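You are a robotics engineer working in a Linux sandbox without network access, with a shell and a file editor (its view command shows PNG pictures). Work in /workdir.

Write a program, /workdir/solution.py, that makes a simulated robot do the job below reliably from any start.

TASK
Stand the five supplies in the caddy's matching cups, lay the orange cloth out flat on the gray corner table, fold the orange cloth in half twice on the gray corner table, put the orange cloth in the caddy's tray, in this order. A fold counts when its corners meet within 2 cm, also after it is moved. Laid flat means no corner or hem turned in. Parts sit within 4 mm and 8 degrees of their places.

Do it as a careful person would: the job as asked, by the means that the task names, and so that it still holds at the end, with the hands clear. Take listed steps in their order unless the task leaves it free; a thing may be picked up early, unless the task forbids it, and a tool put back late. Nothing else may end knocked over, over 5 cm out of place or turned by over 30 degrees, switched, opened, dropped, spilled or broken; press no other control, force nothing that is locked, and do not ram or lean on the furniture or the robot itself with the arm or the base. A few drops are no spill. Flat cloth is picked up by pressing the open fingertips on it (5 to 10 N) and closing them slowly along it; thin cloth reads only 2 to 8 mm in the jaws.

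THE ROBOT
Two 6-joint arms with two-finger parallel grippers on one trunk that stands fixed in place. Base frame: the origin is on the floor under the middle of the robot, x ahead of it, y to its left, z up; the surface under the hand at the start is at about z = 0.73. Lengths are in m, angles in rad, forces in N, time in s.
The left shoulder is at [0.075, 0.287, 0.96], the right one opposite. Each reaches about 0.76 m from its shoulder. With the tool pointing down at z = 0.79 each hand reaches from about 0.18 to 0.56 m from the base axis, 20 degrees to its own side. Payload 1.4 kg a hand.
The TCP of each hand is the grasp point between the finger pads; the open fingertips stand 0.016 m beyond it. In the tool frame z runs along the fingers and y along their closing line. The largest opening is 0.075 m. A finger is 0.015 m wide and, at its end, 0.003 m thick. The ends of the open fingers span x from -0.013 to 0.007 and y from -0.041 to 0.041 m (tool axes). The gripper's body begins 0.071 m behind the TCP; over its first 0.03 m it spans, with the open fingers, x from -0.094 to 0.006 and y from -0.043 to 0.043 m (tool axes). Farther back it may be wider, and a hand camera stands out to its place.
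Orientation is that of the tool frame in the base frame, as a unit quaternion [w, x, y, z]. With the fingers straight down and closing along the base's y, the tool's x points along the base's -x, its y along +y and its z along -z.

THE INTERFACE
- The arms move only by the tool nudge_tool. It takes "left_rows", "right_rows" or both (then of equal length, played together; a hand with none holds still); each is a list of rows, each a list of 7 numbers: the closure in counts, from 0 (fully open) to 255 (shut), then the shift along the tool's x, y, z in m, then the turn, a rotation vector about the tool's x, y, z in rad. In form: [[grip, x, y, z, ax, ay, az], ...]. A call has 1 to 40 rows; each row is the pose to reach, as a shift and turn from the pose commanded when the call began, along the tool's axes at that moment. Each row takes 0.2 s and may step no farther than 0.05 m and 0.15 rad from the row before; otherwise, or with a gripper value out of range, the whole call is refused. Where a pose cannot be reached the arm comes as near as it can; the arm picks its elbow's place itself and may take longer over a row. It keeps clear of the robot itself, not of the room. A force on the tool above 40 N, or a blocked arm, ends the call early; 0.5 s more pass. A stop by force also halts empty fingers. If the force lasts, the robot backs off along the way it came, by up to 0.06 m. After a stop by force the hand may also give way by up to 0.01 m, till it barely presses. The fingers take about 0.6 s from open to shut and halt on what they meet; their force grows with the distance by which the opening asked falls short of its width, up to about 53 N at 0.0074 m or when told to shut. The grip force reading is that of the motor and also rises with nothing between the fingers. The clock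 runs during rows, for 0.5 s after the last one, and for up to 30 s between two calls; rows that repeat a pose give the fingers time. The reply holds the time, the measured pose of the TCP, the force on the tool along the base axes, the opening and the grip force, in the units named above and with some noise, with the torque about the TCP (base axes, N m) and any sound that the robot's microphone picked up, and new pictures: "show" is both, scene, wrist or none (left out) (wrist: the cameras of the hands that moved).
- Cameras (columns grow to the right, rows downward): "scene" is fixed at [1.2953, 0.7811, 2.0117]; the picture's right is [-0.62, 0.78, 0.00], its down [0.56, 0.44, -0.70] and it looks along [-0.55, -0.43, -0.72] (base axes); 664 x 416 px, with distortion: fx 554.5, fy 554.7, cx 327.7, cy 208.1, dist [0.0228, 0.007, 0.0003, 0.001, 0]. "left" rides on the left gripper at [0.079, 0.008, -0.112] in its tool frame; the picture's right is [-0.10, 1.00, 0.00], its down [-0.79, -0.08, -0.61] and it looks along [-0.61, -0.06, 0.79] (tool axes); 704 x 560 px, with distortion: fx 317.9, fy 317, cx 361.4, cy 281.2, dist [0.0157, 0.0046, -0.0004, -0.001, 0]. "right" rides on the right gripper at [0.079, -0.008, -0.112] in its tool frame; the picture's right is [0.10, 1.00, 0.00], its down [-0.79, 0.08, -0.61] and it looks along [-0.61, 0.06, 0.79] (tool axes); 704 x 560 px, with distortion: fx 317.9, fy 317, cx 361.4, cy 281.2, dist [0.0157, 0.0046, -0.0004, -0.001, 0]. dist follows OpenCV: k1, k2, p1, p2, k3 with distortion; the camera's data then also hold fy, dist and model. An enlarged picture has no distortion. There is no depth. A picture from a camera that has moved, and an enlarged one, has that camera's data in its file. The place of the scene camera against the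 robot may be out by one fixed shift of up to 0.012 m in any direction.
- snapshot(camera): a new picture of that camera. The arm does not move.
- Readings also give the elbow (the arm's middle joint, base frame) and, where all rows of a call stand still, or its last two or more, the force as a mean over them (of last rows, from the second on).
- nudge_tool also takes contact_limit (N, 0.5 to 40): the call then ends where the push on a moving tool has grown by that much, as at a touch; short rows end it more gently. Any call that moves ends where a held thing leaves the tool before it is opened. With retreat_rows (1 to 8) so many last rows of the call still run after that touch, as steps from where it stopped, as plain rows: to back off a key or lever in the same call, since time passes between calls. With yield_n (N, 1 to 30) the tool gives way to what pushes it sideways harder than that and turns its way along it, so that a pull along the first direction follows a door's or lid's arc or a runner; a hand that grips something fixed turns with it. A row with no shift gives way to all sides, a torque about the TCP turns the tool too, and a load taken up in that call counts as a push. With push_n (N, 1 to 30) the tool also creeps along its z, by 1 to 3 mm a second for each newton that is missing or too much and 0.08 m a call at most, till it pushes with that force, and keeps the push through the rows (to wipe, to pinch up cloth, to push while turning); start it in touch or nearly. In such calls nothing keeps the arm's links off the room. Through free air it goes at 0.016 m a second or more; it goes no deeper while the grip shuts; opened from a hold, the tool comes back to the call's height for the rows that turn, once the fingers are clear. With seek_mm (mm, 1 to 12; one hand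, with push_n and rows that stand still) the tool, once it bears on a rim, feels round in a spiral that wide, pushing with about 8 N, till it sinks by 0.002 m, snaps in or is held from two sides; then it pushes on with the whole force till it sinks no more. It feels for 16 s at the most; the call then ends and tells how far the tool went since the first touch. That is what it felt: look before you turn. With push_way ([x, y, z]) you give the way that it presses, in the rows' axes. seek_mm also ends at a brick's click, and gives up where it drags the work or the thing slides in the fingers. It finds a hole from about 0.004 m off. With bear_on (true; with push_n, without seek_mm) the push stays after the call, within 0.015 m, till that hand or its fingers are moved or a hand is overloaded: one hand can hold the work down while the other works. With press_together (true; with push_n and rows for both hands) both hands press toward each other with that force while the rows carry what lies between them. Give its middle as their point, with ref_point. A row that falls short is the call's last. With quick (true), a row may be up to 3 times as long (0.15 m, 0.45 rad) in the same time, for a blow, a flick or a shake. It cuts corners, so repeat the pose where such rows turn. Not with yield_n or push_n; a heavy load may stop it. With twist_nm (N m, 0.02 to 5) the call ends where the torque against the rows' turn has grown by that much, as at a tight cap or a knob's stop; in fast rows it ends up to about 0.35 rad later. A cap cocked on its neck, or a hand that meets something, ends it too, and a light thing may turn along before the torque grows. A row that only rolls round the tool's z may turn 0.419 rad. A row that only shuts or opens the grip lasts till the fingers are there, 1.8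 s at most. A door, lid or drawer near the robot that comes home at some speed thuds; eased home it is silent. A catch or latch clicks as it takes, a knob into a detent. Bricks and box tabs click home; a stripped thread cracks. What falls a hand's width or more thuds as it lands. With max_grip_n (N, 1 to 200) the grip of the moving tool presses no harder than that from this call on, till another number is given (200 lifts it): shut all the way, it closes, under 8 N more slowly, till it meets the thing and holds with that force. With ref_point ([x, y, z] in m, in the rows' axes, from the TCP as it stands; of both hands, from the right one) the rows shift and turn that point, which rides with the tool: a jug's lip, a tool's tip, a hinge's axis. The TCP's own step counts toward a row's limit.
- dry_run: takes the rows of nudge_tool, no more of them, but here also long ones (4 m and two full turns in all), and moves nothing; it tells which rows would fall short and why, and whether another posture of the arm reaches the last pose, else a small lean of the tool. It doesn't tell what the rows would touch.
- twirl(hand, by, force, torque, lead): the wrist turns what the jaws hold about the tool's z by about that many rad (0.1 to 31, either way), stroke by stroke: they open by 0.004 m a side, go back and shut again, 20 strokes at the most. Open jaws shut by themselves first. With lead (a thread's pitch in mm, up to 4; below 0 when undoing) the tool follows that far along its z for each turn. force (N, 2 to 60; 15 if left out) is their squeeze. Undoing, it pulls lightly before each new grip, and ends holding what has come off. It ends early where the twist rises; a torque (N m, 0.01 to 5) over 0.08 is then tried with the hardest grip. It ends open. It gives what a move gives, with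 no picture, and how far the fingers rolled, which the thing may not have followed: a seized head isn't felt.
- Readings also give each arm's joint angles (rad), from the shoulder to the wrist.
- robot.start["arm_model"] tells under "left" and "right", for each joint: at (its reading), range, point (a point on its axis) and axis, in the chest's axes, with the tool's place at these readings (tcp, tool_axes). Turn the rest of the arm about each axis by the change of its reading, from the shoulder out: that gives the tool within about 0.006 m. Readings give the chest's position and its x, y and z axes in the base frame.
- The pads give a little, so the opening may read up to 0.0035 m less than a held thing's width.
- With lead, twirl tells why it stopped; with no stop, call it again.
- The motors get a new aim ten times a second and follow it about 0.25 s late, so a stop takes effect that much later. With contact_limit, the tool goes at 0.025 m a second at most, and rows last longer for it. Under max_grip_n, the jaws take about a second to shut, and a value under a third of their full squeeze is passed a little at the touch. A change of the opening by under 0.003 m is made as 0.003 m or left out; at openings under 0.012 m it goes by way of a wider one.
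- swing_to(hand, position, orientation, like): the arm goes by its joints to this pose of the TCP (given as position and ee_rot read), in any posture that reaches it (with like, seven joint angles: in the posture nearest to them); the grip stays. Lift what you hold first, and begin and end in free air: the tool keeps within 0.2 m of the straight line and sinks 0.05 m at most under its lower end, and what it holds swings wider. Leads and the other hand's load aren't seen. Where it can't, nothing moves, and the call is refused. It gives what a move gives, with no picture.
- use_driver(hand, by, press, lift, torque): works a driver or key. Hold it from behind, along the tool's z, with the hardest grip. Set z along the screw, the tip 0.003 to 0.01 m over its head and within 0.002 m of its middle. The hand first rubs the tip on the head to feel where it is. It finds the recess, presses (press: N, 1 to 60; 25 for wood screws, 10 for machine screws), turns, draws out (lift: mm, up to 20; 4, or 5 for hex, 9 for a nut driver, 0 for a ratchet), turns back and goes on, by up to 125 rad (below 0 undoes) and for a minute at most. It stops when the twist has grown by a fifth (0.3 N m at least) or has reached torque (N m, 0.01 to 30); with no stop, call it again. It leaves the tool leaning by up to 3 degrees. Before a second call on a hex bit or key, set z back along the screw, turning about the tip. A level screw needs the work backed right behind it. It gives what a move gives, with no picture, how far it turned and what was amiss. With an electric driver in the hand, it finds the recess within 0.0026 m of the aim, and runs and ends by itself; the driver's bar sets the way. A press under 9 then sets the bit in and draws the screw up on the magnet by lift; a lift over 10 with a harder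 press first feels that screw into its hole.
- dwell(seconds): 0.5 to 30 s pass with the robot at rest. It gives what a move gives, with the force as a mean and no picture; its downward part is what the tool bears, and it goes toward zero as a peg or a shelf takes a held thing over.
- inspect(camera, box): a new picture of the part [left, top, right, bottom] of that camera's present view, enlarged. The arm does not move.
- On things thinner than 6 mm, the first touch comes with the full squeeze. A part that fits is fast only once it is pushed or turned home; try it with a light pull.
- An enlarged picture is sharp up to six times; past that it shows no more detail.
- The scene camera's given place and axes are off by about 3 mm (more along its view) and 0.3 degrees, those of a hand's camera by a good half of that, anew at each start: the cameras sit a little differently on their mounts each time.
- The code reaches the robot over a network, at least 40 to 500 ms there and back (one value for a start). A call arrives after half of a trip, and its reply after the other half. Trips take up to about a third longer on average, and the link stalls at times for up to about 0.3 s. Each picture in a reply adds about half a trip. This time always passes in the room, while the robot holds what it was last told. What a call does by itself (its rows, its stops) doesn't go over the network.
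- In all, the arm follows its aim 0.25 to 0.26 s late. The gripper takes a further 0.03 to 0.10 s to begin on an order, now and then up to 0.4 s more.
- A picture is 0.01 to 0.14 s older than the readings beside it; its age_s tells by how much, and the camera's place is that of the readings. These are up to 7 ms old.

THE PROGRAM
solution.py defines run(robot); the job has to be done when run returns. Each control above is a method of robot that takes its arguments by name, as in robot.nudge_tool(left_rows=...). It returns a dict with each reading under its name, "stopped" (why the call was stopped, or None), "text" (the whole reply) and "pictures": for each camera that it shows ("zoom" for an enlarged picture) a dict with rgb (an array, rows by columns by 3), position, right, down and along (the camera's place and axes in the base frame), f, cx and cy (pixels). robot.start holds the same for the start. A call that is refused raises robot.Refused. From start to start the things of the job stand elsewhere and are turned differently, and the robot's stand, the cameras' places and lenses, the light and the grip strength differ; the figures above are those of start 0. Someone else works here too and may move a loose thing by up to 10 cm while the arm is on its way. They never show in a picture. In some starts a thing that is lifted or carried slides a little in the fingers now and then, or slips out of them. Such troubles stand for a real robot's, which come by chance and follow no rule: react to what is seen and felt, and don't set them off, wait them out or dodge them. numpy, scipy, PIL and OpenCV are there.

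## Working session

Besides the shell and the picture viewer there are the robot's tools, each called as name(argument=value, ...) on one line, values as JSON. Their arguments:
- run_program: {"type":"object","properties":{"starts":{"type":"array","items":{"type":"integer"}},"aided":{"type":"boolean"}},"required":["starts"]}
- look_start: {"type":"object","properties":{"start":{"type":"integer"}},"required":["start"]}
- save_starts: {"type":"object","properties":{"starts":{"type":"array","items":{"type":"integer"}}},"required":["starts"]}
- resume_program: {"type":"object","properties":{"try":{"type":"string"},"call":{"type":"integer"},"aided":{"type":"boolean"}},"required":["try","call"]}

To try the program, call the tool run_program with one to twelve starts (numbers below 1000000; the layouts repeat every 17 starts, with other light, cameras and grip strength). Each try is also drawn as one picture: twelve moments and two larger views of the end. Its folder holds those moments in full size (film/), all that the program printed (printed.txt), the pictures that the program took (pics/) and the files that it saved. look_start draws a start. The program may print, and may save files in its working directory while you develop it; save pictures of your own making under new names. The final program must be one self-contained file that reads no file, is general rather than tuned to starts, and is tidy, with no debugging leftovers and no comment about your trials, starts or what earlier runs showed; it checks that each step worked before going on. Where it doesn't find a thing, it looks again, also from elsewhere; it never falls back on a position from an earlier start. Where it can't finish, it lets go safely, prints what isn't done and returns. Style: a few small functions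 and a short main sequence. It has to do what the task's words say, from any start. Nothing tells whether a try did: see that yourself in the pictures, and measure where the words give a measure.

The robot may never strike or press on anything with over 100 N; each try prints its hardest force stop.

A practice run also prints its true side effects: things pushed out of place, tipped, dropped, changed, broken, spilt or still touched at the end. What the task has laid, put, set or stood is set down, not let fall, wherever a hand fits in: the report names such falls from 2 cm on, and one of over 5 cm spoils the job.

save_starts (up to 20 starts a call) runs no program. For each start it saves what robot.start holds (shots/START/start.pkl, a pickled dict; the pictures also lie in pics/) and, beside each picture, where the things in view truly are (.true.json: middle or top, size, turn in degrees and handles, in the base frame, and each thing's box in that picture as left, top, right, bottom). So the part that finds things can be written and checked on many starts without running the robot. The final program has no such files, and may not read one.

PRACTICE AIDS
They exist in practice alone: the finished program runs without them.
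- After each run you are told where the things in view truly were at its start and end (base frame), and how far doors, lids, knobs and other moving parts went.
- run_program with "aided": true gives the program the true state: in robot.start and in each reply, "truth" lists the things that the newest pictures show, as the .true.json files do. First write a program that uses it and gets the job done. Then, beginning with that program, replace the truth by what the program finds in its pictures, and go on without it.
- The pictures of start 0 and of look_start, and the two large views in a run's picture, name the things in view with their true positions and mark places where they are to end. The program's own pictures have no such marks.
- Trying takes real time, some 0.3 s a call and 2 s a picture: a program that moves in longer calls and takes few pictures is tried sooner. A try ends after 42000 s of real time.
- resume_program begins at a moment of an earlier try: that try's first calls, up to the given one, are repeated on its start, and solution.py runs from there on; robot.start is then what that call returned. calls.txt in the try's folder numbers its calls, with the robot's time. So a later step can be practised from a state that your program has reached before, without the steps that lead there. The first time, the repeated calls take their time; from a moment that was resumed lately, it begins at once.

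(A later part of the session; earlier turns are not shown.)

run_program(starts=[0,18,36,54,72,90,108,126,144,162,180,198], aided=true)

```text
start 0: the program ran to its end; ended at 371 s after 247 calls; force stops 0; side effects: none; picture: runs/037_start0/film.png
truly, at the start (base frame, m): green caddy middle [0.383, -0.144, 0.742], turned -97.0 degrees; alcohol bottle middle [0.412, -0.538, 0.748], turned -1.0 degrees; glue stick middle [0.354, -0.466, 0.778], turned -104.0 degrees; grease jar middle [0.279, -0.436, 0.758], turned -84.0 degrees; needle tube middle [0.349, -0.388, 0.773], turned -84.0 degrees; oil bottle middle [0.42, -0.341, 0.771], turned -84.0 degrees; orange cloth middle [0.554, 0.382, 0.731], its own corners [[0.41, 0.551, 0.731], [0.387, 0.249, 0.731], [0.689, 0.22, 0.731], [0.709, 0.519, 0.714]], 100% lying open; gray corner table top [0.456, -0.085, 0.73], turned -90.0 degrees; caddy's tray top [0.348, -0.14, 0.734], turned -97.0 degrees; supplies board middle [0.349, -0.388, 0.736], turned -84.0 degrees; teal t-shirt middle [0.529, -0.59, 0.772], its own corners (two of the hem, then the upper outer ends) [[0.434, -0.6, 0.732], [0.55, -0.577, 0.731], [0.434, -0.664, 0.74], [0.452, -0.527, 0.733]], the middle of its top edge [0.613, -0.642, 0.74], 11% lying open
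truly, at the end (base frame, m): green caddy middle [0.383, -0.144, 0.742], turned -97.0 degrees; alcohol bottle middle [0.412, -0.538, 0.748], turned -1.0 degrees; glue stick middle [0.354, -0.466, 0.778], turned -104.0 degrees; grease jar middle [0.279, -0.436, 0.758], turned -84.0 degrees; needle tube middle [0.349, -0.388, 0.773], turned -84.0 degrees; oil bottle middle [0.42, -0.341, 0.771], turned -84.0 degrees; orange cloth middle [0.341, -0.133, 0.738], its own corners [[0.265, -0.069, 0.735], [0.285, -0.041, 0.735], [0.284, -0.04, 0.737], [0.281, -0.064, 0.738]], 30% lying open; gray corner table top [0.456, -0.085, 0.73], turned -90.0 degrees; caddy's tray top [0.348, -0.14, 0.734], turned -97.0 degrees; supplies board middle [0.349, -0.388, 0.736], turned -84.0 degrees; teal t-shirt middle [0.529, -0.59, 0.772], its own corners (two of the hem, then the upper outer ends) [[0.434, -0.6, 0.732], [0.55, -0.577, 0.731], [0.434, -0.664, 0.74], [0.452, -0.527, 0.733]], the middle of its top edge [0.613, -0.642, 0.74], 11% lying open
Done.

start 18: the program ran to its end; ended at 440 s after 263 calls; force stops 0; side effects: none; picture: runs/037_start18/film.png
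truly, at the start (base frame, m): green caddy middle [0.437, -0.204, 0.742], turned -76.0 degrees; alcohol bottle middle [0.362, -0.483, 0.783], turned -87.0 degrees; glue stick middle [0.363, -0.407, 0.778], turned -93.0 degrees; grease jar middle [0.413, -0.549, 0.756], turned -146.0 degrees; needle tube middle [0.436, -0.451, 0.773], turned -93.0 degrees; oil bottle middle [0.513, -0.415, 0.771], turned -93.0 degrees; orange cloth middle [0.563, 0.342, 0.731], its own corners [[0.365, 0.441, 0.731], [0.461, 0.155, 0.731], [0.751, 0.246, 0.731], [0.655, 0.532, 0.733]], 100% lying open; gray corner table top [0.526, -0.156, 0.73], turned -90.0 degrees; caddy's tray top [0.403, -0.212, 0.734], turned -76.0 degrees; supplies board middle [0.436, -0.451, 0.736], turned -93.0 degrees; teal t-shirt middle [0.6, -0.661, 0.772], its own corners (two of the hem, then the upper outer ends) [[0.504, -0.671, 0.732], [0.621, -0.648, 0.731], [0.505, -0.735, 0.74], [0.523, -0.597, 0.733]], the middle of its top edge [0.683, -0.713, 0.74], 11% lying open
truly, at the end (base frame, m): green caddy middle [0.437, -0.204, 0.742], turned -76.0 degrees; alcohol bottle middle [0.362, -0.483, 0.783], turned -87.0 degrees; glue stick middle [0.363, -0.407, 0.778], turned -93.0 degrees; grease jar middle [0.413, -0.549, 0.756], turned -146.0 degrees; needle tube middle [0.436, -0.451, 0.773], turned -93.0 degrees; oil bottle middle [0.513, -0.415, 0.771], turned -93.0 degrees; orange cloth middle [0.408, -0.216, 0.739], its own corners [[0.316, -0.179, 0.738], [0.319, -0.16, 0.735], [0.317, -0.158, 0.737], [0.328, -0.17, 0.738]], 29% lying open; gray corner table top [0.526, -0.156, 0.73], turned -90.0 degrees; caddy's tray top [0.403, -0.212, 0.734], turned -76.0 degrees; supplies board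 middle [0.436, -0.451, 0.736], turned -93.0 degrees
Done.

start 36: the program ran to its end; ended at 412 s after 281 calls; force stops 0; side effects: none; picture: runs/037_start36/film.png
truly, at the start (base frame, m): green caddy middle [0.367, -0.24, 0.742], turned -72.0 degrees; alcohol bottle middle [0.32, -0.617, 0.783], turned 25.0 degrees; glue stick middle [0.296, -0.568, 0.778], turned 34.0 degrees; grease jar middle [0.224, -0.615, 0.756], turned 144.0 degrees; needle tube middle [0.34, -0.543, 0.773], turned -102.0 degrees; oil bottle middle [0.422, -0.52, 0.771], turned -102.0 degrees; orange cloth middle [0.479, 0.28, 0.731], its own corners [[0.323, 0.438, 0.731], [0.322, 0.136, 0.731], [0.626, 0.129, 0.731], [0.626, 0.431, 0.733]], 100% lying open; gray corner table top [0.456, -0.226, 0.73], turned -90.0 degrees; caddy's tray top [0.333, -0.251, 0.734], turned -72.0 degrees; supplies board middle [0.34, -0.543, 0.736], turned -102.0 degrees
truly, at the end (base frame, m): green caddy middle [0.367, -0.24, 0.742], turned -72.0 degrees; alcohol bottle middle [0.32, -0.617, 0.783], turned 25.0 degrees; glue stick middle [0.296, -0.568, 0.778], turned 34.0 degrees; grease jar middle [0.224, -0.615, 0.756], turned 144.0 degrees; needle tube middle [0.34, -0.543, 0.773], turned -102.0 degrees; oil bottle middle [0.422, -0.52, 0.771], turned -102.0 degrees; orange cloth middle [0.328, -0.25, 0.742], its own corners [[0.234, -0.221, 0.738], [0.251, -0.196, 0.735], [0.246, -0.21, 0.736], [0.224, -0.224, 0.735]], 28% lying open; gray corner table top [0.456, -0.226, 0.73], turned -90.0 degrees; caddy's tray top [0.333, -0.251, 0.734], turned -72.0 degrees; supplies board middle [0.34, -0.543, 0.736], turned -102.0 degrees
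Done.

start 54: the program ran to its end; ended at 373 s after 244 calls; force stops 0; side effects: none; picture: runs/037_start54/film.png
truly, at the start (base frame, m): green caddy middle [0.33, -0.234, 0.742], turned -78.0 degrees; alcohol bottle middle [0.491, -0.486, 0.748], turned -91.0 degrees; glue stick middle [0.31, -0.553, 0.778], turned -151.0 degrees; grease jar middle [0.21, -0.584, 0.756], turned 16.0 degrees; needle tube middle [0.299, -0.495, 0.773], turned -94.0 degrees; oil bottle middle [0.336, -0.634, 0.74], turned -4.0 degrees; orange cloth middle [0.435, 0.264, 0.731], its own corners [[0.356, 0.471, 0.731], [0.233, 0.195, 0.731], [0.508, 0.066, 0.731], [0.63, 0.342, 0.733]], 100% lying open; gray corner table top [0.42, -0.191, 0.73], turned -90.0 degrees; caddy's tray top [0.296, -0.241, 0.734], turned -78.0 degrees; supplies board middle [0.299, -0.495, 0.736], turned -94.0 degrees; teal t-shirt middle [0.493, -0.696, 0.772], its own corners (two of the hem, then the upper outer ends) [[0.398, -0.706, 0.732], [0.515, -0.683, 0.731], [0.399, -0.77, 0.74], [0.417, -0.633, 0.733]], the middle of its top edge [0.577, -0.749, 0.74], 11% lying open
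truly, at the end (base frame, m): green caddy middle [0.33, -0.234, 0.742], turned -78.0 degrees; alcohol bottle middle [0.491, -0.486, 0.748], turned -91.0 degrees; glue stick middle [0.31, -0.553, 0.778], turned -151.0 degrees; grease jar middle [0.21, -0.584, 0.756], turned 16.0 degrees; needle tube middle [0.299, -0.495, 0.773], turned -94.0 degrees; oil bottle middle [0.336, -0.634, 0.74], turned -4.0 degrees; orange cloth middle [0.299, -0.236, 0.739], its own corners [[0.215, -0.203, 0.738], [0.209, -0.162, 0.735], [0.208, -0.163, 0.736], [0.234, -0.19, 0.738]], 30% lying open; gray corner table top [0.42, -0.191, 0.73], turned -90.0 degrees; caddy's tray top [0.296, -0.241, 0.734], turned -78.0 degrees; supplies board middle [0.299, -0.495, 0.736], turned -94.0 degrees; teal t-shirt middle [0.493, -0.696, 0.772], its own corners (two of the hem, then the upper outer ends) [[0.398, -0.706, 0.732], [0.515, -0.683, 0.731], [0.399, -0.77, 0.74], [0.417, -0.633, 0.733]], the middle of its top edge [0.577, -0.749, 0.74], 11% lying open
Done.

start 72: the program ran to its end; ended at 452 s after 251 calls; force stops 0; side effects: none; picture: runs/037_start72/film.png
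truly, at the start (base frame, m): green caddy middle [0.433, -0.077, 0.742], turned -71.0 degrees; alcohol bottle middle [0.362, -0.584, 0.748], turned 0.0 degrees; glue stick middle [0.442, -0.556, 0.743], turned -178.0 degrees; grease jar middle [0.257, -0.513, 0.758], turned 166.0 degrees; needle tube middle [0.36, -0.433, 0.773], turned -87.0 degrees; oil bottle middle [0.433, -0.389, 0.771], turned -87.0 degrees; orange cloth middle [0.574, 0.335, 0.731], its own corners [[0.425, 0.499, 0.731], [0.411, 0.197, 0.731], [0.714, 0.177, 0.731], [0.728, 0.479, 0.733]], 100% lying open; gray corner table top [0.491, -0.12, 0.73], turned -90.0 degrees; caddy's tray top [0.4, -0.088, 0.734], turned -71.0 degrees; supplies board middle [0.361, -0.433, 0.736], turned -87.0 degrees
truly, at the end (base frame, m): green caddy middle [0.433, -0.077, 0.742], turned -71.0 degrees; alcohol bottle middle [0.362, -0.584, 0.748], turned 0.0 degrees; glue stick middle [0.442, -0.556, 0.743], turned -178.0 degrees; grease jar middle [0.257, -0.513, 0.758], turned 166.0 degrees; needle tube middle [0.36, -0.433, 0.773], turned -87.0 degrees; oil bottle middle [0.433, -0.389, 0.771], turned -87.0 degrees; orange cloth middle [0.404, -0.088, 0.739], its own corners [[0.312, -0.045, 0.737], [0.314, -0.037, 0.735], [0.312, -0.035, 0.737], [0.326, -0.031, 0.738]], 27% lying open; gray corner table top [0.491, -0.12, 0.73], turned -90.0 degrees; caddy's tray top [0.4, -0.088, 0.734], turned -71.0 degrees; supplies board middle [0.361, -0.433, 0.736], turned -87.0 degrees; teal t-shirt middle [0.564, -0.625, 0.772], its own corners (two of the hem, then the upper outer ends) [[0.469, -0.635, 0.732], [0.586, -0.613, 0.731], [0.47, -0.7, 0.74], [0.488, -0.562, 0.733]], the middle of its top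 edge [0.648, -0.678, 0.74], 11% lying open
Done.

start 90: the program ran to its end; ended at 384 s after 242 calls; force stops 0; side effects: none; picture: runs/037_start90/film.png
truly, at the start (base frame, m): green caddy middle [0.367, -0.172, 0.742], turned -87.0 degrees; alcohol bottle middle [0.51, -0.393, 0.748], turned -82.0 degrees; glue stick middle [0.253, -0.408, 0.778], turned -87.0 degrees; grease jar middle [0.258, -0.488, 0.758], turned -87.0 degrees; needle tube middle [0.33, -0.444, 0.773], turned -87.0 degrees; oil bottle middle [0.318, -0.507, 0.771], turned 61.0 degrees; orange cloth middle [0.467, 0.307, 0.731], its own corners [[0.262, 0.392, 0.731], [0.379, 0.113, 0.731], [0.661, 0.224, 0.731], [0.545, 0.503, 0.733]], 100% lying open; gray corner table top [0.456, -0.156, 0.73], turned -90.0 degrees; caddy's tray top [0.332, -0.174, 0.734], turned -87.0 degrees; supplies board middle [0.33, -0.444, 0.736], turned -87.0 degrees; teal t-shirt middle [0.529, -0.661, 0.772], its own corners (two of the hem, then the upper outer ends) [[0.434, -0.671, 0.732], [0.55, -0.648, 0.731], [0.434, -0.735, 0.74], [0.452, -0.597, 0.733]], the middle of its top edge [0.613, -0.713, 0.74], 11% lying open
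truly, at the end (base frame, m): green caddy middle [0.367, -0.172, 0.742], turned -87.0 degrees; alcohol bottle middle [0.51, -0.393, 0.748], turned -82.0 degrees; glue stick middle [0.253, -0.408, 0.778], turned -87.0 degrees; grease jar middle [0.258, -0.488, 0.758], turned -87.0 degrees; needle tube middle [0.33, -0.444, 0.773], turned -87.0 degrees; oil bottle middle [0.318, -0.507, 0.771], turned 61.0 degrees; orange cloth middle [0.331, -0.173, 0.741], its own corners [[0.242, -0.117, 0.737], [0.239, -0.116, 0.735], [0.238, -0.122, 0.736], [0.375, -0.189, 0.745]], 26% lying open; gray corner table top [0.456, -0.156, 0.73], turned -90.0 degrees; caddy's tray top [0.332, -0.174, 0.734], turned -87.0 degrees; supplies board middle [0.33, -0.444, 0.736], turned -87.0 degrees; teal t-shirt middle [0.529, -0.661, 0.772], its own corners (two of the hem, then the upper outer ends) [[0.434, -0.671, 0.732], [0.55, -0.648, 0.731], [0.434, -0.735, 0.74], [0.452, -0.597, 0.733]], the middle of its top edge [0.613, -0.713, 0.74], 11% lying open
Done.

start 108: the program ran to its end; ended at 369 s after 248 calls; force stops 0; side effects: none; picture: runs/037_start108/film.png
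truly, at the start (base frame, m): green caddy middle [0.414, -0.076, 0.742], turned -111.0 degrees; alcohol bottle middle [0.546, -0.496, 0.748], turned 86.0 degrees; glue stick middle [0.226, -0.506, 0.772], turned -94.0 degrees; grease jar middle [0.313, -0.508, 0.757], turned 144.0 degrees; needle tube middle [0.361, -0.42, 0.773], turned -90.0 degrees; oil bottle middle [0.436, -0.38, 0.771], turned -90.0 degrees; orange cloth middle [0.576, 0.319, 0.731], its own corners [[0.451, 0.501, 0.731], [0.396, 0.204, 0.731], [0.694, 0.144, 0.731], [0.748, 0.441, 0.733]], 100% lying open; gray corner table top [0.491, -0.12, 0.73], turned -90.0 degrees; caddy's tray top [0.381, -0.064, 0.734], turned -111.0 degrees; supplies board middle [0.361, -0.42, 0.736], turned -90.0 degrees; teal t-shirt middle [0.564, -0.625, 0.772], its own corners (two of the hem, then the upper outer ends) [[0.469, -0.635, 0.732], [0.586, -0.613, 0.731], [0.47, -0.7, 0.74], [0.488, -0.562, 0.733]], the middle of its top edge [0.648, -0.678, 0.74], 11% lying open
truly, at the end (base frame, m): green caddy middle [0.414, -0.076, 0.742], turned -111.0 degrees; alcohol bottle middle [0.546, -0.496, 0.748], turned 86.0 degrees; glue stick middle [0.226, -0.506, 0.772], turned -94.0 degrees; grease jar middle [0.313, -0.508, 0.757], turned 144.0 degrees; needle tube middle [0.361, -0.42, 0.773], turned -90.0 degrees; oil bottle middle [0.436, -0.38, 0.771], turned -90.0 degrees; orange cloth middle [0.38, -0.057, 0.738], its own corners [[0.32, 0.023, 0.735], [0.347, 0.046, 0.735], [0.347, 0.043, 0.737], [0.338, 0.026, 0.737]], 29% lying open; gray corner table top [0.491, -0.12, 0.73], turned -90.0 degrees; caddy's tray top [0.381, -0.064, 0.734], turned -111.0 degrees; supplies board middle [0.361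, -0.42, 0.736], turned -90.0 degrees; teal t-shirt middle [0.564, -0.625, 0.772], its own corners (two of the hem, then the upper outer ends) [[0.469, -0.635, 0.732], [0.586, -0.613, 0.731], [0.47, -0.7, 0.74], [0.488, -0.562, 0.733]], the middle of its top edge [0.648, -0.678, 0.74], 11% lying open
Done.

start 126: the program ran to its end; ended at 500 s after 260 calls; force stops 0; side effects: none; picture: runs/037_start126/film.png
truly, at the start (base frame, m): green caddy middle [0.366, -0.118, 0.742], turned -70.0 degrees; alcohol bottle middle [0.396, -0.557, 0.777], turned -10.0 degrees; glue stick middle [0.458, -0.519, 0.778], turned -8.0 degrees; grease jar middle [0.238, -0.557, 0.752], turned 30.0 degrees; needle tube middle [0.364, -0.444, 0.773], turned -102.0 degrees; oil bottle middle [0.344, -0.509, 0.771], turned -2.0 degrees; orange cloth middle [0.465, 0.316, 0.731], its own corners [[0.301, 0.465, 0.731], [0.315, 0.163, 0.731], [0.619, 0.172, 0.731], [0.604, 0.474, 0.733]], 100% lying open; gray corner table top [0.456, -0.156, 0.73], turned -90.0 degrees; caddy's tray top [0.333, -0.13, 0.734], turned -70.0 degrees; supplies board middle [0.364, -0.444, 0.736], turned -102.0 degrees
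truly, at the end (base frame, m): green caddy middle [0.366, -0.118, 0.742], turned -70.0 degrees; alcohol bottle middle [0.396, -0.557, 0.777], turned -10.0 degrees; glue stick middle [0.458, -0.519, 0.778], turned -8.0 degrees; grease jar middle [0.238, -0.557, 0.752], turned 30.0 degrees; needle tube middle [0.364, -0.444, 0.773], turned -102.0 degrees; oil bottle middle [0.344, -0.509, 0.771], turned -2.0 degrees; orange cloth middle [0.532, 0.259, 0.732], its own corners [[0.368, 0.31, 0.731], [0.665, 0.354, 0.731], [0.667, 0.355, 0.732], [0.372, 0.298, 0.735]], 54% lying open; gray corner table top [0.456, -0.156, 0.73], turned -90.0 degrees; caddy's tray top [0.333, -0.13, 0.734], turned -70.0 degrees; supplies board middle [0.364, -0.444, 0.736], turned -102.0 degrees; teal t-shirt middle [0.529, -0.661, 0.772], its own corners (two of the hem, then the upper outer ends) [[0.434, -0.671, 0.732], [0.55, -0.648, 0.731], [0.434, -0.735, 0.74], [0.452, -0.597, 0.733]], the middle of its top edge [0.613, -0.713, 0.74], 11% lying open
Stopped: the fold did not come out right
Not done: fold again, put in tray

start 144: the program ran to its end; ended at 458 s after 302 calls; force stops 0; side effects: none; picture: runs/037_start144/film.png
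truly, at the start (base frame, m): green caddy middle [0.349, -0.195, 0.742], turned -96.0 degrees; alcohol bottle middle [0.386, -0.565, 0.783], turned 32.0 degrees; glue stick middle [0.22, -0.447, 0.778], turned -90.0 degrees; grease jar middle [0.182, -0.56, 0.758], turned 28.0 degrees; needle tube middle [0.295, -0.487, 0.773], turned -90.0 degrees; oil bottle middle [0.295, -0.611, 0.74], turned 4.0 degrees; orange cloth middle [0.526, 0.305, 0.73], its own corners [[0.389, 0.48, 0.731], [0.354, 0.179, 0.731], [0.655, 0.138, 0.731], [0.662, 0.41, 0.674]], 100% lying open; gray corner table top [0.42, -0.191, 0.73], turned -90.0 degrees; caddy's tray top [0.315, -0.191, 0.734], turned -96.0 degrees; supplies board middle [0.295, -0.487, 0.736], turned -90.0 degrees; teal t-shirt middle [0.493, -0.696, 0.772], its own corners (two of the hem, then the upper outer ends) [[0.398, -0.706, 0.732], [0.515, -0.683, 0.731], [0.399, -0.77, 0.74], [0.417, -0.633, 0.733]], the middle of its top edge [0.577, -0.749, 0.74], 11% lying open
truly, at the end (base frame, m): green caddy middle [0.349, -0.195, 0.742], turned -96.0 degrees; alcohol bottle middle [0.386, -0.565, 0.783], turned 32.0 degrees; glue stick middle [0.22, -0.447, 0.778], turned -90.0 degrees; grease jar middle [0.182, -0.56, 0.758], turned 28.0 degrees; needle tube middle [0.295, -0.487, 0.773], turned -90.0 degrees; oil bottle middle [0.295, -0.611, 0.74], turned 4.0 degrees; orange cloth middle [0.318, -0.195, 0.741], its own corners [[0.245, -0.125, 0.738], [0.267, -0.101, 0.735], [0.261, -0.116, 0.736], [0.256, -0.122, 0.737]], 27% lying open; gray corner table top [0.42, -0.191, 0.73], turned -90.0 degrees; caddy's tray top [0.315, -0.191, 0.734], turned -96.0 degrees; supplies board middle [0.295, -0.487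, 0.736], turned -90.0 degrees; teal t-shirt middle [0.493, -0.696, 0.772], its own corners (two of the hem, then the upper outer ends) [[0.398, -0.706, 0.732], [0.515, -0.683, 0.731], [0.399, -0.77, 0.74], [0.417, -0.633, 0.733]], the middle of its top edge [0.577, -0.749, 0.74], 11% lying open
Done.

start 162: the program ran to its end; ended at 460 s after 258 calls; force stops 0; side effects: none; picture: runs/037_start162/film.png
truly, at the start (base frame, m): green caddy middle [0.37, -0.129, 0.742], turned -68.0 degrees; alcohol bottle middle [0.528, -0.44, 0.748], turned -96.0 degrees; glue stick middle [0.202, -0.548, 0.772], turned -51.0 degrees; grease jar middle [0.289, -0.539, 0.756], turned -14.0 degrees; needle tube middle [0.337, -0.444, 0.773], turned -87.0 degrees; oil bottle middle [0.419, -0.56, 0.765], turned -41.0 degrees; orange cloth middle [0.549, 0.335, 0.73], its own corners [[0.386, 0.485, 0.731], [0.4, 0.183, 0.731], [0.704, 0.192, 0.731], [0.672, 0.476, 0.689]], 100% lying open; gray corner table top [0.456, -0.156, 0.73], turned -90.0 degrees; caddy's tray top [0.337, -0.143, 0.734], turned -68.0 degrees; supplies board middle [0.337, -0.444, 0.736], turned -87.0 degrees; teal t-shirt middle [0.529, -0.661, 0.772], its own corners (two of the hem, then the upper outer ends) [[0.434, -0.671, 0.732], [0.55, -0.648, 0.731], [0.434, -0.735, 0.74], [0.452, -0.597, 0.733]], the middle of its top edge [0.613, -0.713, 0.74], 11% lying open
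truly, at the end (base frame, m): green caddy middle [0.37, -0.129, 0.742], turned -68.0 degrees; alcohol bottle middle [0.528, -0.44, 0.748], turned -96.0 degrees; glue stick middle [0.202, -0.548, 0.772], turned -51.0 degrees; grease jar middle [0.289, -0.539, 0.756], turned -14.0 degrees; needle tube middle [0.337, -0.444, 0.773], turned -87.0 degrees; oil bottle middle [0.419, -0.56, 0.765], turned -41.0 degrees; orange cloth middle [0.528, 0.26, 0.732], its own corners [[0.365, 0.311, 0.731], [0.661, 0.354, 0.731], [0.663, 0.356, 0.733], [0.368, 0.299, 0.735]], 53% lying open; gray corner table top [0.456, -0.156, 0.73], turned -90.0 degrees; caddy's tray top [0.337, -0.143, 0.734], turned -68.0 degrees; supplies board middle [0.337, -0.444, 0.736], turned -87.0 degrees; teal t-shirt middle [0.529, -0.661, 0.772], its own corners (two of the hem, then the upper outer ends) [[0.434, -0.671, 0.732], [0.55, -0.648, 0.731], [0.434, -0.735, 0.74], [0.452, -0.597, 0.733]], the middle of its top edge [0.613, -0.713, 0.74], 11% lying open
Stopped: the fold did not come out right
Not done: fold again, put in tray

start 180: the program ran to its end; ended at 505 s after 294 calls; force stops 0; side effects: none; picture: runs/037_start180/film.png
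truly, at the start (base frame, m): green caddy middle [0.381, -0.235, 0.742], turned -94.0 degrees; alcohol bottle middle [0.399, -0.608, 0.748], turned 179.0 degrees; glue stick middle [0.19, -0.554, 0.772], turned 122.0 degrees; grease jar middle [0.282, -0.534, 0.758], turned 28.0 degrees; needle tube middle [0.325, -0.455, 0.773], turned -90.0 degrees; oil bottle middle [0.452, -0.471, 0.765], turned 20.0 degrees; orange cloth middle [0.47, 0.351, 0.731], its own corners [[0.298, 0.491, 0.731], [0.33, 0.19, 0.731], [0.633, 0.217, 0.731], [0.6, 0.517, 0.733]], 100% lying open; gray corner table top [0.456, -0.156, 0.73], turned -90.0 degrees; caddy's tray top [0.346, -0.233, 0.734], turned -94.0 degrees; supplies board middle [0.325, -0.455, 0.736], turned -90.0 degrees; teal t-shirt middle [0.529, -0.661, 0.772], its own corners (two of the hem, then the upper outer ends) [[0.434, -0.671, 0.732], [0.55, -0.648, 0.731], [0.434, -0.735, 0.74], [0.452, -0.597, 0.733]], the middle of its top edge [0.613, -0.713, 0.74], 11% lying open
truly, at the end (base frame, m): green caddy middle [0.381, -0.235, 0.742], turned -94.0 degrees; alcohol bottle middle [0.399, -0.608, 0.748], turned 179.0 degrees; glue stick middle [0.19, -0.554, 0.772], turned 122.0 degrees; grease jar middle [0.282, -0.534, 0.758], turned 28.0 degrees; needle tube middle [0.325, -0.455, 0.773], turned -90.0 degrees; oil bottle middle [0.452, -0.471, 0.765], turned 20.0 degrees; orange cloth middle [0.348, -0.219, 0.738], its own corners [[0.273, -0.158, 0.736], [0.286, -0.128, 0.735], [0.286, -0.128, 0.737], [0.296, -0.147, 0.738]], 30% lying open; gray corner table top [0.456, -0.156, 0.73], turned -90.0 degrees; caddy's tray top [0.346, -0.233, 0.734], turned -94.0 degrees; supplies board middle [0.325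, -0.455, 0.736], turned -90.0 degrees; teal t-shirt middle [0.529, -0.661, 0.772], its own corners (two of the hem, then the upper outer ends) [[0.434, -0.671, 0.732], [0.55, -0.648, 0.731], [0.434, -0.735, 0.74], [0.452, -0.597, 0.733]], the middle of its top edge [0.613, -0.713, 0.74], 11% lying open
Done.

start 198: the program ran to its end; ended at 456 s after 298 calls; force stops 0; side effects: none; picture: runs/037_start198/film.png
truly, at the start (base frame, m): green caddy middle [0.324, -0.187, 0.742], turned -94.0 degrees; alcohol bottle middle [0.369, -0.512, 0.783], turned -86.0 degrees; glue stick middle [0.241, -0.617, 0.743], turned 4.0 degrees; grease jar middle [0.341, -0.571, 0.756], turned -36.0 degrees; needle tube middle [0.292, -0.477, 0.773], turned -86.0 degrees; oil bottle middle [0.428, -0.473, 0.765], turned 171.0 degrees; orange cloth middle [0.436, 0.296, 0.731], its own corners [[0.289, 0.461, 0.731], [0.272, 0.16, 0.731], [0.575, 0.137, 0.731], [0.591, 0.439, 0.733]], 100% lying open; gray corner table top [0.42, -0.191, 0.73], turned -90.0 degrees; caddy's tray top [0.289, -0.185, 0.734], turned -94.0 degrees; supplies board middle [0.292, -0.477, 0.736], turned -86.0 degrees; teal t-shirt middle [0.493, -0.696, 0.772], its own corners (two of the hem, then the upper outer ends) [[0.398, -0.706, 0.732], [0.515, -0.683, 0.731], [0.399, -0.77, 0.74], [0.417, -0.633, 0.733]], the middle of its top edge [0.577, -0.749, 0.74], 11% lying open
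truly, at the end (base frame, m): green caddy middle [0.324, -0.187, 0.742], turned -94.0 degrees; alcohol bottle middle [0.369, -0.512, 0.783], turned -86.0 degrees; glue stick middle [0.241, -0.617, 0.743], turned 4.0 degrees; grease jar middle [0.341, -0.571, 0.756], turned -36.0 degrees; needle tube middle [0.292, -0.477, 0.773], turned -86.0 degrees; oil bottle middle [0.428, -0.473, 0.765], turned 171.0 degrees; orange cloth middle [0.289, -0.182, 0.742], its own corners [[0.206, -0.124, 0.736], [0.221, -0.098, 0.735], [0.219, -0.115, 0.736], [0.226, -0.115, 0.738]], 28% lying open; gray corner table top [0.42, -0.191, 0.73], turned -90.0 degrees; caddy's tray top [0.289, -0.185, 0.734], turned -94.0 degrees; supplies board middle [0.292, -0.477, 0.736], turned -86.0 degrees; teal t-shirt middle [0.493, -0.696, 0.772], its own corners (two of the hem, then the upper outer ends) [[0.398, -0.706, 0.732], [0.515, -0.683, 0.731], [0.399, -0.77, 0.74], [0.417, -0.633, 0.733]], the middle of its top edge [0.577, -0.749, 0.74], 11% lying open
Done.
```

```bash
cd /workdir; for k in 0 18 36 54 72 90; do echo "== $k"; grep -v -E "OK |took|laid|aim far" runs/037_start$k/log.txt | cut -c1-170; done
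```

```text
== 0
54 see [318,305] a89 [554,387] -8 [0] 
77 see [311,307] a89 [406,221] -7 [0] 
97   pinched r [128,129] -2.0
111   pinched l [136,133] 3.3
121  held [[-2,3],[5,3]]
138 see [155,307] a42 [459,232] 0 [1] [[-2,3],[5,3]]
164 see [306,166] a46 [383,137] -7 [1] [[-3,-2],[-3,6]]
177 MOVE l fell short
185 see [306,162] a46 [539,296] -7 [1] [[-3,-2],[-3,5]]
208   gap 20
219  scoop 2.5 tip [-7,-13,3] moved [[0,-32],[-6,3],[-5,3],[1,-32]] 
239  traced tip [410,314,9] -1 A [[-23,17,21],[-30,28,8]]
243  clamped [2.5,2.7] yaw 1 flap [33,22] span [-8,-99,21] A [[-18,12,19],[-20,27,17]] l11 l6
267   opening h 19 B [[35,20],[37,22]] T [[7,13,19],[5,27,22]]
269   opened [[29,18,4],[24,31,2],[35,20,1],[37,22,3]]
275 fold2 =15/15 [[-2,-5,4],[-7,8,2],[4,-3,1],[6,-1,3]] top 28
279 see [152,176] a24 [419,243] 10 [2] =15/15
300 see [170,166] a25 [362,242] -5 [2] =18/18
300 turned =18/18 [[4,-3,4],[-12,-6,1],[4,3,1],[3,5,3]] top 29
328   gap 22
339  scoop 3.6 tip [-4,-6,13] moved [[6,-39],[7,-40],[6,-40],[6,-40]] 
354 in =35/35 [[2,-10,8],[-14,-16,6],[6,13,5],[5,14,7]] top 36
354    3.6 
360 tray =34/34 [[2,-10,8],[-14,-16,5],[6,13,5],[5,14,7]] top 27
360  K [-70,-81,6]
== 18
59 see [320,317] a94 [570,360] 19 [0] 
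74 MOVE l fell short
83 see [314,308] a90 [412,213] -11 [0] 
104 FAILED in take the cloth has moved
104 SET FREE [2.2,40.0]
123 see [310,304] a85 [403,205] -13 [0] 
144   pinched r [119,118] -2.0
159   pinched l [137,137] 3.8
170  held [[-1,7],[-1,8]]
188 see [159,316] a46 [448,225] -5 [1] [[0,8],[-2,8]]
216 see [303,165] a47 [360,146] 9 [1] [[-6,-3],[-3,-2]]
230 MOVE l fell short
239 see [314,168] a49 [537,297] -5 [1] [[-6,-1],[-8,0]]
264   gap 19
277  scoop 2.4 tip [-4,-11,7] moved [[-3,-40],[-3,2],[-3,3],[-5,-41]] 
298  traced tip [400,306,7] -2 A [[-21,11,18],[-28,17,9]]
304  clamped [2.4,2.4] yaw 6 flap [30,19] span [-12,-98,19] A [[-14,9,14],[-16,18,13]] l6
325   opening h 25 B [[30,15],[35,18]] T [[5,7,11],[3,17,14]]
328   opened [[35,7,4],[34,17,4],[30,15,1],[35,17,2]]
335 fold2 =10/10 [[2,-7,4],[1,3,4],[-3,1,1],[2,3,2]] top 28
339 see [150,176] a24 [424,230] 4 [2] =10/10
363 see [170,168] a26 [362,231] -8 [2] =13/13
363 turned =13/13 [[8,0,4],[-5,0,4],[-1,-3,1],[-2,2,2]] top 28
392   gap 32
404  scoop 3.5 tip [-7,-8,10] moved [[4,-54],[9,-46],[8,-46],[6,-49]] 
421 in =21/21 [[8,-3,8],[-4,-12,8],[-1,7,5],[-3,9,7]] top 43
421    3.5 
429 tray =21/21 [[8,-3,8],[-4,-12,8],[-1,7,5],[-3,9,7]] top 27
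429  K [-58,-75,7]
== 36
55 see [316,316] a94 [480,284] 0 [0] 
74 see [317,315] a93 [409,219] -11 [0] 
95 FAILED in take the cloth has moved
95 SET FREE [2.3,40.0]
111 see [313,317] a89 [401,208] -12 [0] 
132   pinched r [124,122] -0.1
147   pinched l [139,140] 2.7
158  held [[-3,5],[-2,6]]
175 see [162,317] a46 [458,220] -4 [1] [[-3,5],[-2,6]]
201 see [311,168] a48 [379,128] 3 [1] [[-4,-4],[-5,-2]]
214 MOVE l fell short
222 see [328,183] a52 [533,291] -7 [1] [[-12,-5],[-19,-21]]
246   gap 24
259  scoop 2.3 tip [-3,-7,12] moved [[9,-48],[-3,4],[-4,5],[2,-49]] 
276  traced tip [406,279,10] -2 A [[-28,21,8],[-25,38,4]]
281  clamped [2.3,2.6] yaw 1 flap [33,25] span [-8,-78,20] A [[-23,27,14],[-20,40,2]] l11 l6
306   opening h 19 B [[39,15],[51,14]] T [[36,39,16],[15,28,32]]
309   opened [[55,42,1],[61,18,1],[39,15,1],[51,14,1]]
315 fold2 =31/31 [[4,20,1],[10,-4,1],[-12,-7,1],[0,-8,1]] top 25
318 see [158,184] a26 [440,221] -11 [2] =31/31
331 MOVE l fell short
341 see [186,165] a27 [367,223] -8 [] =31/31
341 turned =31/31 [[-20,0,1],[1,10,3],[9,-11,1],[9,1,1]] top 25
369   gap 24
380  scoop 3.4 tip [-4,-7,12] moved [[2,-53],[7,-51],[6,-51],[5,-50]] 
397 in =38/38 [[-15,-11,5],[-4,-8,8],[12,17,5],[7,3,7]] top 37
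397    3.4 r6
403 tray =38/38 [[-15,-11,5],[-5,-8,8],[12,17,5],[7,3,6]] top 35
403  K [-70,-73,6]
== 54
59 see [313,308] a89 [431,264] -24 [0] 
79 see [309,306] a89 [397,223] -9 [0] 
100   pinched r [134,138] 0.3
114   pinched l [130,135] -1.2
124  held [[0,4],[6,6]]
141 see [156,311] a44 [454,229] 2 [1] [[0,4],[6,6]]
167 see [304,160] a45 [375,144] -5 [1] [[-4,0],[-4,11]]
180 MOVE l fell short
188 see [310,161] a46 [549,284] -5 [1] [[-4,0],[-4,11]]
211   gap 30
222  scoop 2.5 tip [-3,-8,13] moved [[-4,-55],[-10,8],[-10,9],[-3,-54]] 
240  traced tip [425,292,12] 1 A [[-16,15,24],[-22,30,15]]
246  clamped [2.5,2.5] yaw 3 flap [35,22] span [-10,-88,22] A [[-11,8,16],[-17,20,12]] l11 l6
265   opening h 19 B [[41,24],[45,26]] T [[8,8,12],[3,21,17]]
268   opened [[33,13,4],[29,27,3],[41,24,1],[45,26,2]]
274 fold2 =17/17 [[-4,-10,4],[-8,5,3],[4,2,1],[8,4,2]] top 22
278 see [155,173] a25 [426,241] 12 [2] =17/17
288 MOVE l fell short
290 MOVE l fell short
300 see [165,160] a24 [365,252] -5 [2] =18/18
300 turned =18/18 [[9,-7,4],[-9,-7,1],[1,5,1],[0,8,2]] top 22
327   gap 31
339  scoop 3.1 tip [-7,-4,15] moved [[7,-59],[7,-58],[8,-57],[7,-58]] 
356 in =40/40 [[18,-10,8],[-2,-23,8],[-8,17,5],[-9,16,6]] top 40
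356    3.1 r11 r6
363 tray =41/41 [[18,-11,8],[-2,-24,8],[-8,17,5],[-9,16,6]] top 28
363  K [-73,-65,7]
== 72
65 see [324,314] a92 [585,334] -3 [0] 
79 MOVE l fell short
81 MOVE l fell short
91 see [312,309] a90 [404,254] -10 [0] 
117   pinched r [133,136] 1.0
134   pinched l [141,135] 2.6
145  held [[-1,5],[4,6]]
166 see [159,311] a44 [459,263] -0 [1] [[0,5],[3,6]]
195 see [310,161] a46 [386,169] -5 [1] [[-4,0],[-6,4]]
211 MOVE l fell short
221 see [309,164] a46 [537,295] -13 [1] [[-4,0],[-5,5]]
248   gap 16
263  scoop 2.6 tip [-3,-6,11] moved [[2,-34],[-3,4],[-2,6],[2,-34]] 
288  traced tip [414,324,10] -2 A [[-17,32,16],[-25,40,8]]
295  clamped [2.6,2.6] yaw -5 flap [33,22] span [-9,-94,21] A [[-17,23,18],[-21,33,18]] l24 l22 l11 l11 l6
324   opening h 24 B [[31,33],[36,34]] T [[7,27,19],[6,36,23]]
328   opened [[40,25,4],[36,36,4],[32,33,1],[36,34,2]]
335 fold2 =11/11 [[4,-7,4],[0,4,4],[-4,1,1],[0,2,2]] top 28
340 see [149,174] a23 [421,245] 4 [2] =11/11
352 MOVE l fell short
354 MOVE l fell short
365 see [169,159] a24 [364,253] -6 [2] =15/15
365 turned =15/15 [[9,3,4],[-7,0,3],[-1,-4,1],[-2,0,2]] top 28
397   gap 20
411  scoop 7.5 tip [-4,-10,7] moved [[7,-42],[6,-40],[7,-39],[7,-41]] 
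430 in =19/19 [[10,5,8],[-4,-8,7],[-2,-1,5],[-4,2,7]] top 36
430    7.3 
438 tray =19/19 [[10,6,8],[-4,-8,7],[-2,0,5],[-4,2,7]] top 25
438  K [-84,-63,7]
== 90
57 see [316,308] a90 [463,302] 21 [0] 
69 MOVE l fell short
78 see [312,308] a89 [411,208] -12 [0] 
99   pinched r [132,131] -0.5
112   pinched l [135,136] 4.2
123  held [[-2,4],[4,5]]
142 see [157,311] a44 [454,233] -0 [1] [[-2,4],[4,5]]
168 see [307,160] a46 [376,147] -4 [1] [[-1,-2],[-3,9]]
182 MOVE l fell short
191 see [307,162] a46 [538,289] -5 [1] [[-1,-1],[-3,10]]
216   gap 12
228  scoop 2.5 tip [-3,-7,12] moved [[1,-46],[-4,2],[-3,3],[2,-43]] 
249  traced tip [426,327,9] -3 A [[-20,0,24],[-14,37,17]]
254  clamped [2.5,1.7] yaw -1 flap [33,21] span [-22,-118,18] A [[-20,18,19],[-22,-22,20]] l11 l11
273   opening h 23 B [[42,33],[39,34]] T [[-45,-91,-19],[9,18,24]]
276   opened [[-45,-91,4],[48,28,1],[42,33,1],[39,34,2]]
282 fold2 =151/151 [[-66,-92,4],[27,27,1],[21,32,1],[18,33,2]] top 30
286 see [144,186] a25 [420,193] 2 [2] =151/151
309 see [175,152] a24 [351,201] -9 [2] =154/154
309 turned =154/154 [[79,-83,4],[-22,34,1],[-27,25,1],[-29,23,2]] top 30
337   gap 22
350  scoop 4.2 tip [-3,-5,15] moved [[11,-38],[12,-37],[12,-36],[10,-36]] 
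366 in =152/151 [[98,-55,18],[-31,22,6],[-34,20,5],[-34,14,6]] top 37
366    4.2 
373 tray =154/154 [[102,-53,15],[-31,19,7],[-34,20,5],[-35,14,6]] top 29
373  K [-44,-54,8]
```

```bash
cd /workdir && for k in 108 126 144 162 180 198; do echo "== $k"; grep -v -E "OK |took|laid|aim far" runs/037_start$k/log.txt | cut -c1-170; done
```

```text
== 108
53 see [312,310] a90 [576,323] -11 [0] 
64 MOVE l fell short
66 MOVE l fell short
75 see [312,307] a89 [415,268] -10 [0] 
96   pinched r [129,134] 0.3
109   pinched l [138,130] 4.7
120  held [[-1,4],[4,5]]
137 see [156,309] a44 [455,281] -1 [1] [[-1,4],[4,5]]
162 see [306,161] a46 [386,185] -9 [1] [[-3,-1],[-4,5]]
176 MOVE l fell short
184 see [306,161] a46 [535,292] -3 [1] [[-4,-1],[-5,5]]
207   gap 21
218  scoop 2.7 tip [0,-3,15] moved [[1,-33],[-5,2],[-5,3],[1,-33]] 
236  traced tip [409,302,10] -2 A [[-21,24,18],[-28,31,10]]
241  clamped [2.7,2.4] yaw 8 flap [32,22] span [-10,-92,24] A [[-11,21,18],[-13,30,16]] l6 l6
263   opening h 20 B [[36,20],[40,22]] T [[8,20,17],[7,29,20]]
266   opened [[33,22,4],[29,32,5],[36,20,1],[40,22,2]]
272 fold2 =15/14 [[-2,-2,4],[-6,8,5],[2,-4,1],[6,-2,2]] top 30
275 see [151,174] a23 [415,243] 8 [2] =15/14
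286 MOVE l fell short
297 see [172,154] a24 [364,253] -5 [2] =18/18
297 turned =18/18 [[2,-2,4],[-12,-4,4],[5,1,1],[4,5,3]] top 31
324   gap 17
335  scoop 3.4 tip [-5,-7,11] moved [[6,-43],[8,-37],[8,-38],[7,-40]] 
351 in =35/35 [[0,-9,7],[-18,-12,5],[9,11,5],[9,8,7]] top 39
351    3.4 
358 tray =35/35 [[0,-9,7],[-18,-12,5],[9,11,5],[9,8,7]] top 28
358  K [-75,-76,6]
== 126
66 see [313,308] a91 [465,313] 2 [0] 
90 see [310,308] a89 [414,211] -10 [0] 
113   pinched r [132,134] 0.1
130   pinched l [137,139] 2.8
142  held [[0,4],[4,5]]
163 see [158,310] a44 [457,228] -1 [1] [[0,4],[3,5]]
195 see [307,161] a45 [379,132] -8 [1] [[-3,0],[-4,8]]
210 MOVE l fell short
220 see [308,163] a45 [532,291] -7 [1] [[-2,0],[-4,8]]
251   gap 19
267  scoop 2.3 tip [1,-4,15] moved [[1,-50],[-7,7],[-7,7],[1,-49]] 
274 FAILED in clamp the near corner was not seen
274 SET FREE [2.3,65.0]
302 see [309,159] a46 [533,262] 5 [1] [[-2,-1],[-4,9]]
315 MOVE l fell short
325 see [308,163] a46 [539,293] -4 [1] [[-3,0],[-3,9]]
356   gap 16
372  scoop 2.6 tip [-1,-10,9] moved [[-1,-44],[-6,2],[-7,3],[0,-43]] l11 l11
379 FAILED in clamp the near corner was not seen
379 SET FREE [2.6,65.0]
388 MOVE lr fell short
398 see [309,163] a46 [537,258] 10 [1] [[-3,0],[-4,10]]
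411 MOVE l fell short
421 see [306,163] a46 [536,289] -2 [1] [[-3,0],[-2,10]]
443   gap 21
459  scoop 2.3 tip [-3,-6,12] moved [[0,-51],[-6,3],[-6,4],[2,-50]] l6 l6
466 FAILED in clamp the near corner was not seen
466 SET FREE [2.3,65.0]
472 MOVE lr fell short
494 see [308,159] a46 [535,256] 10 [1] [[-2,-1],[-4,12]]
494 FAILED in fold_again the fold did not come out right
494 SET FREE [27.0,0.0]
== 144
54 see [321,305] a88 [521,302] -9 [0] 
74 see [315,309] a91 [412,214] -9 [0] 
96   pinched r [134,137] 1.4
111   pinched l [134,138] -3.6
121  held [[0,7],[0,7]]
138 see [157,313] a45 [459,225] -1 [1] [[-1,7],[-1,7]]
164 see [310,165] a46 [381,124] -4 [1] [[-6,-1],[-8,1]]
177 MOVE l fell short
185 see [312,165] a47 [545,289] -4 [1] [[-6,0],[-8,0]]
209   gap 27
221  scoop 2.3 tip [-3,-6,13] moved [[1,-48],[-7,4],[-8,5],[0,-49]] 
227 FAILED in clamp the near corner was not seen
227 SET FREE [2.3,65.0]
252 see [310,159] a46 [544,259] 9 [1] [[-6,-2],[-5,6]]
271 see [311,165] a47 [534,292] -2 [1] [[-6,0],[-4,5]]
295   gap 23
308  scoop 2.3 tip [-2,-2,16] moved [[2,-44],[-3,4],[-3,5],[2,-43]] 
325  traced tip [402,296,8] -1 A [[-15,25,17],[-20,33,10]]
330  clamped [2.3,2.7] yaw 8 flap [31,22] span [-7,-90,22] A [[-8,22,15],[-13,31,12]] l6
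353   opening h 23 B [[39,29],[45,30]] T [[14,23,18],[12,31,23]]
355   opened [[40,30,4],[35,41,5],[39,29,1],[45,30,2]]
361 fold2 =15/14 [[0,-2,4],[-5,9,5],[-1,-3,1],[5,-2,2]] top 27
365 see [154,174] a24 [416,250] 5 [2] =15/14
375 MOVE l fell short
377 MOVE l fell short
387 see [172,156] a24 [354,262] -4 [2] =17/17
387 turned =17/17 [[2,0,3],[-11,-4,4],[4,-1,1],[4,5,2]] top 28
413   gap 24
424  scoop 3.4 tip [-4,-5,12] moved [[9,-43],[9,-42],[9,-43],[8,-43]] 
441 in =32/32 [[-1,-7,7],[-12,-9,8],[10,15,5],[4,0,6]] top 37
441    3.4 
448 tray =32/32 [[-1,-6,7],[-12,-9,8],[10,15,5],[4,0,6]] top 34
448  K [-74,-64,6]
== 162
60 see [320,304] a88 [544,334] 0 [0] 
83 see [311,309] a90 [416,216] -8 [0] 
107   pinched r [130,131] 2.2
123   pinched l [133,132] 2.9
134  held [[-1,5],[6,5]]
154 see [156,308] a42 [456,230] 0 [1] [[-1,4],[6,5]]
182 see [308,166] a47 [382,133] -7 [1] [[-4,-1],[-5,7]]
197 MOVE l fell short
206 see [307,162] a46 [538,291] -2 [1] [[-4,-1],[-5,6]]
230   gap 24
245  scoop 2.3 tip [-3,-6,11] moved [[-1,-55],[-10,3],[-10,3],[0,-55]] 
252 FAILED in clamp the near corner was not seen
252 SET FREE [2.3,65.1]
278 see [306,157] a45 [534,254] 12 [1] [[-4,-2],[-6,7]]
291 MOVE l fell short
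300 see [305,162] a46 [535,295] -3 [1] [[-4,-1],[-4,8]]
326   gap 20
340  scoop 2.3 tip [3,-11,9] moved [[0,-49],[-7,3],[-7,4],[0,-49]] l6
346 FAILED in clamp the near corner was not seen
346 SET FREE [2.3,65.1]
368 see [305,164] a46 [534,259] 11 [1] [[-3,-1],[-4,9]]
379 MOVE l fell short
389 see [305,161] a46 [531,294] -2 [1] [[-4,-1],[-2,8]]
413   gap 18
427  scoop 2.3 tip [-4,-9,8] moved [[-4,-49],[-8,3],[-8,4],[-1,-48]] l6 l6
434 FAILED in clamp the near corner was not seen
434 SET FREE [2.3,65.1]
456 see [306,164] a46 [527,257] 10 [1] [[-2,-2],[-3,12]]
456 FAILED in fold_again the fold did not come out right
456 SET FREE [27.4,0.0]
== 180
58 see [309,307] a89 [468,357] 5 [0] 
81 see [306,308] a89 [408,214] -9 [0] 
103   pinched r [130,135] -1.0
118   pinched l [136,134] 3.5
129  held [[0,5],[4,5]]
149 see [157,309] a44 [458,228] -0 [1] [[0,4],[3,5]]
178 see [308,163] a46 [383,138] -4 [1] [[-4,0],[-6,4]]
201 see [307,161] a45 [542,294] -4 [1] [[-4,0],[-5,5]]
226   gap 21
239  scoop 2.6 tip [-4,-7,10] moved [[-1,-43],[-7,2],[-7,3],[-1,-42]] 
246 FAILED in clamp the near corner was not seen
246 SET FREE [2.6,65.0]
272 see [309,159] a46 [538,262] 8 [1] [[-4,-1],[-6,7]]
294 see [307,159] a45 [535,293] -3 [1] [[-5,0],[-4,7]]
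319   gap 18
332  scoop 2.4 tip [-4,-6,11] moved [[2,-31],[-1,3],[-2,4],[2,-31]] l6
353  traced tip [408,307,9] -4 A [[-17,14,24],[-22,28,11]]
359  clamped [2.4,2.4] yaw 3 flap [33,20] span [-7,-95,19] A [[-13,8,18],[-16,23,14]] l6
383   opening h 24 B [[38,21],[41,22]] T [[9,8,20],[5,23,21]]
387   opened [[40,13,4],[36,27,3],[38,21,1],[42,22,2]]
393 fold2 =14/14 [[1,-8,4],[-3,6,3],[-1,0,1],[3,1,2]] top 27
398 see [150,172] a23 [425,246] 7 [2] =14/14
410 MOVE l fell short
411 MOVE l fell short
422 see [170,160] a25 [377,256] -5 [2] =17/17
422 turned =17/17 [[8,-1,4],[-9,-2,2],[1,0,1],[0,3,2]] top 27
454   gap 22
467  scoop 3.1 tip [0,-4,22] moved [[11,-46],[11,-46],[11,-46],[12,-45]] 
485 in =32/32 [[11,-7,8],[-12,-18,6],[1,12,5],[1,12,7]] top 37
485    3.1 
493 tray =32/32 [[11,-7,8],[-12,-18,6],[1,12,5],[1,12,7]] top 25
493  K [-86,-69,7]
== 198
59 see [316,307] a90 [437,296] -5 [0] 
77 see [311,308] a89 [407,222] -9 [0] 
98   pinched r [130,134] -1.4
112   pinched l [139,138] 2.2
122  held [[-1,4],[5,5]]
140 see [157,311] a44 [458,227] -0 [1] [[-2,4],[4,5]]
166 see [306,163] a46 [382,132] -4 [1] [[-3,-1],[-5,5]]
180 MOVE l fell short
188 see [310,165] a47 [550,289] -5 [1] [[-4,-1],[-5,5]]
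212   gap 20
224  scoop 2.4 tip [-3,-8,9] moved [[2,-51],[-6,3],[-7,4],[2,-51]] 
230 FAILED in clamp the near corner was not seen
230 SET FREE [2.4,65.0]
254 see [310,161] a47 [548,257] 8 [1] [[-3,-2],[-4,9]]
265 MOVE l fell short
273 see [310,164] a47 [537,288] 0 [1] [[-4,-2],[-3,8]]
296   gap 22
307  scoop 2.4 tip [-2,-7,8] moved [[4,-42],[-3,4],[-3,5],[4,-42]] l11 l6
326  traced tip [404,284,10] 1 A [[-21,21,19],[-30,30,5]]
330  clamped [2.4,2.4] yaw 9 flap [33,22] span [-7,-89,23] A [[-14,19,18],[-14,34,11]] l6
350   opening h 22 B [[38,27],[41,30]] T [[6,33,17],[11,18,20]]
353   opened [[42,20,4],[32,36,2],[38,27,1],[41,29,3]]
359 fold2 =18/18 [[4,-8,4],[-6,8,2],[0,-1,1],[3,1,3]] top 26
362 see [151,174] a24 [425,244] 10 [2] =18/18
373 MOVE l fell short
375 MOVE l fell short
384 see [166,161] a25 [372,249] -3 [2] =20/20
384 turned =20/20 [[9,2,4],[-10,-5,2],[1,-1,1],[0,3,3]] top 26
411   gap 24
423  scoop 3.4 tip [-6,-6,12] moved [[8,-52],[9,-52],[8,-53],[9,-52]] 
439 in =33/33 [[8,-3,8],[-13,-12,9],[3,17,5],[1,-1,6]] top 44
439    3.4 r6 r6 r6 r6
446 tray =30/30 [[8,-2,8],[-12,-11,6],[3,15,5],[1,-2,6]] top 33
446  K [-68,-78,6]
```

```bash
cd /workdir; python dev/hv.py 3 .75 037_start54:rl:326:337 037_start72:rl:396:409 037_start18:rl:391:402; python -c "
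import cv2; print(cv2.imread('/workdir/dev/s1.png').shape)"; ls runs/037_start54
```

```text
(1260, 1584, 3)
calls.txt
dry.txt
film
film.png
log.txt
pics
printed.txt
solution.py
trace.txt
views.pkl
z01_laid.jpg
z02_scoop0.jpg
z03_scoop.jpg
z04_traced.jpg
z05_clamped.jpg
z06_down.jpg
z07_opening.jpg
z08_opened.jpg
z09_fold2.jpg
z10_turned.jpg
z11_scoop0.jpg
z12_scoop.jpg
z13_in.jpg
z14_tray.jpg
```

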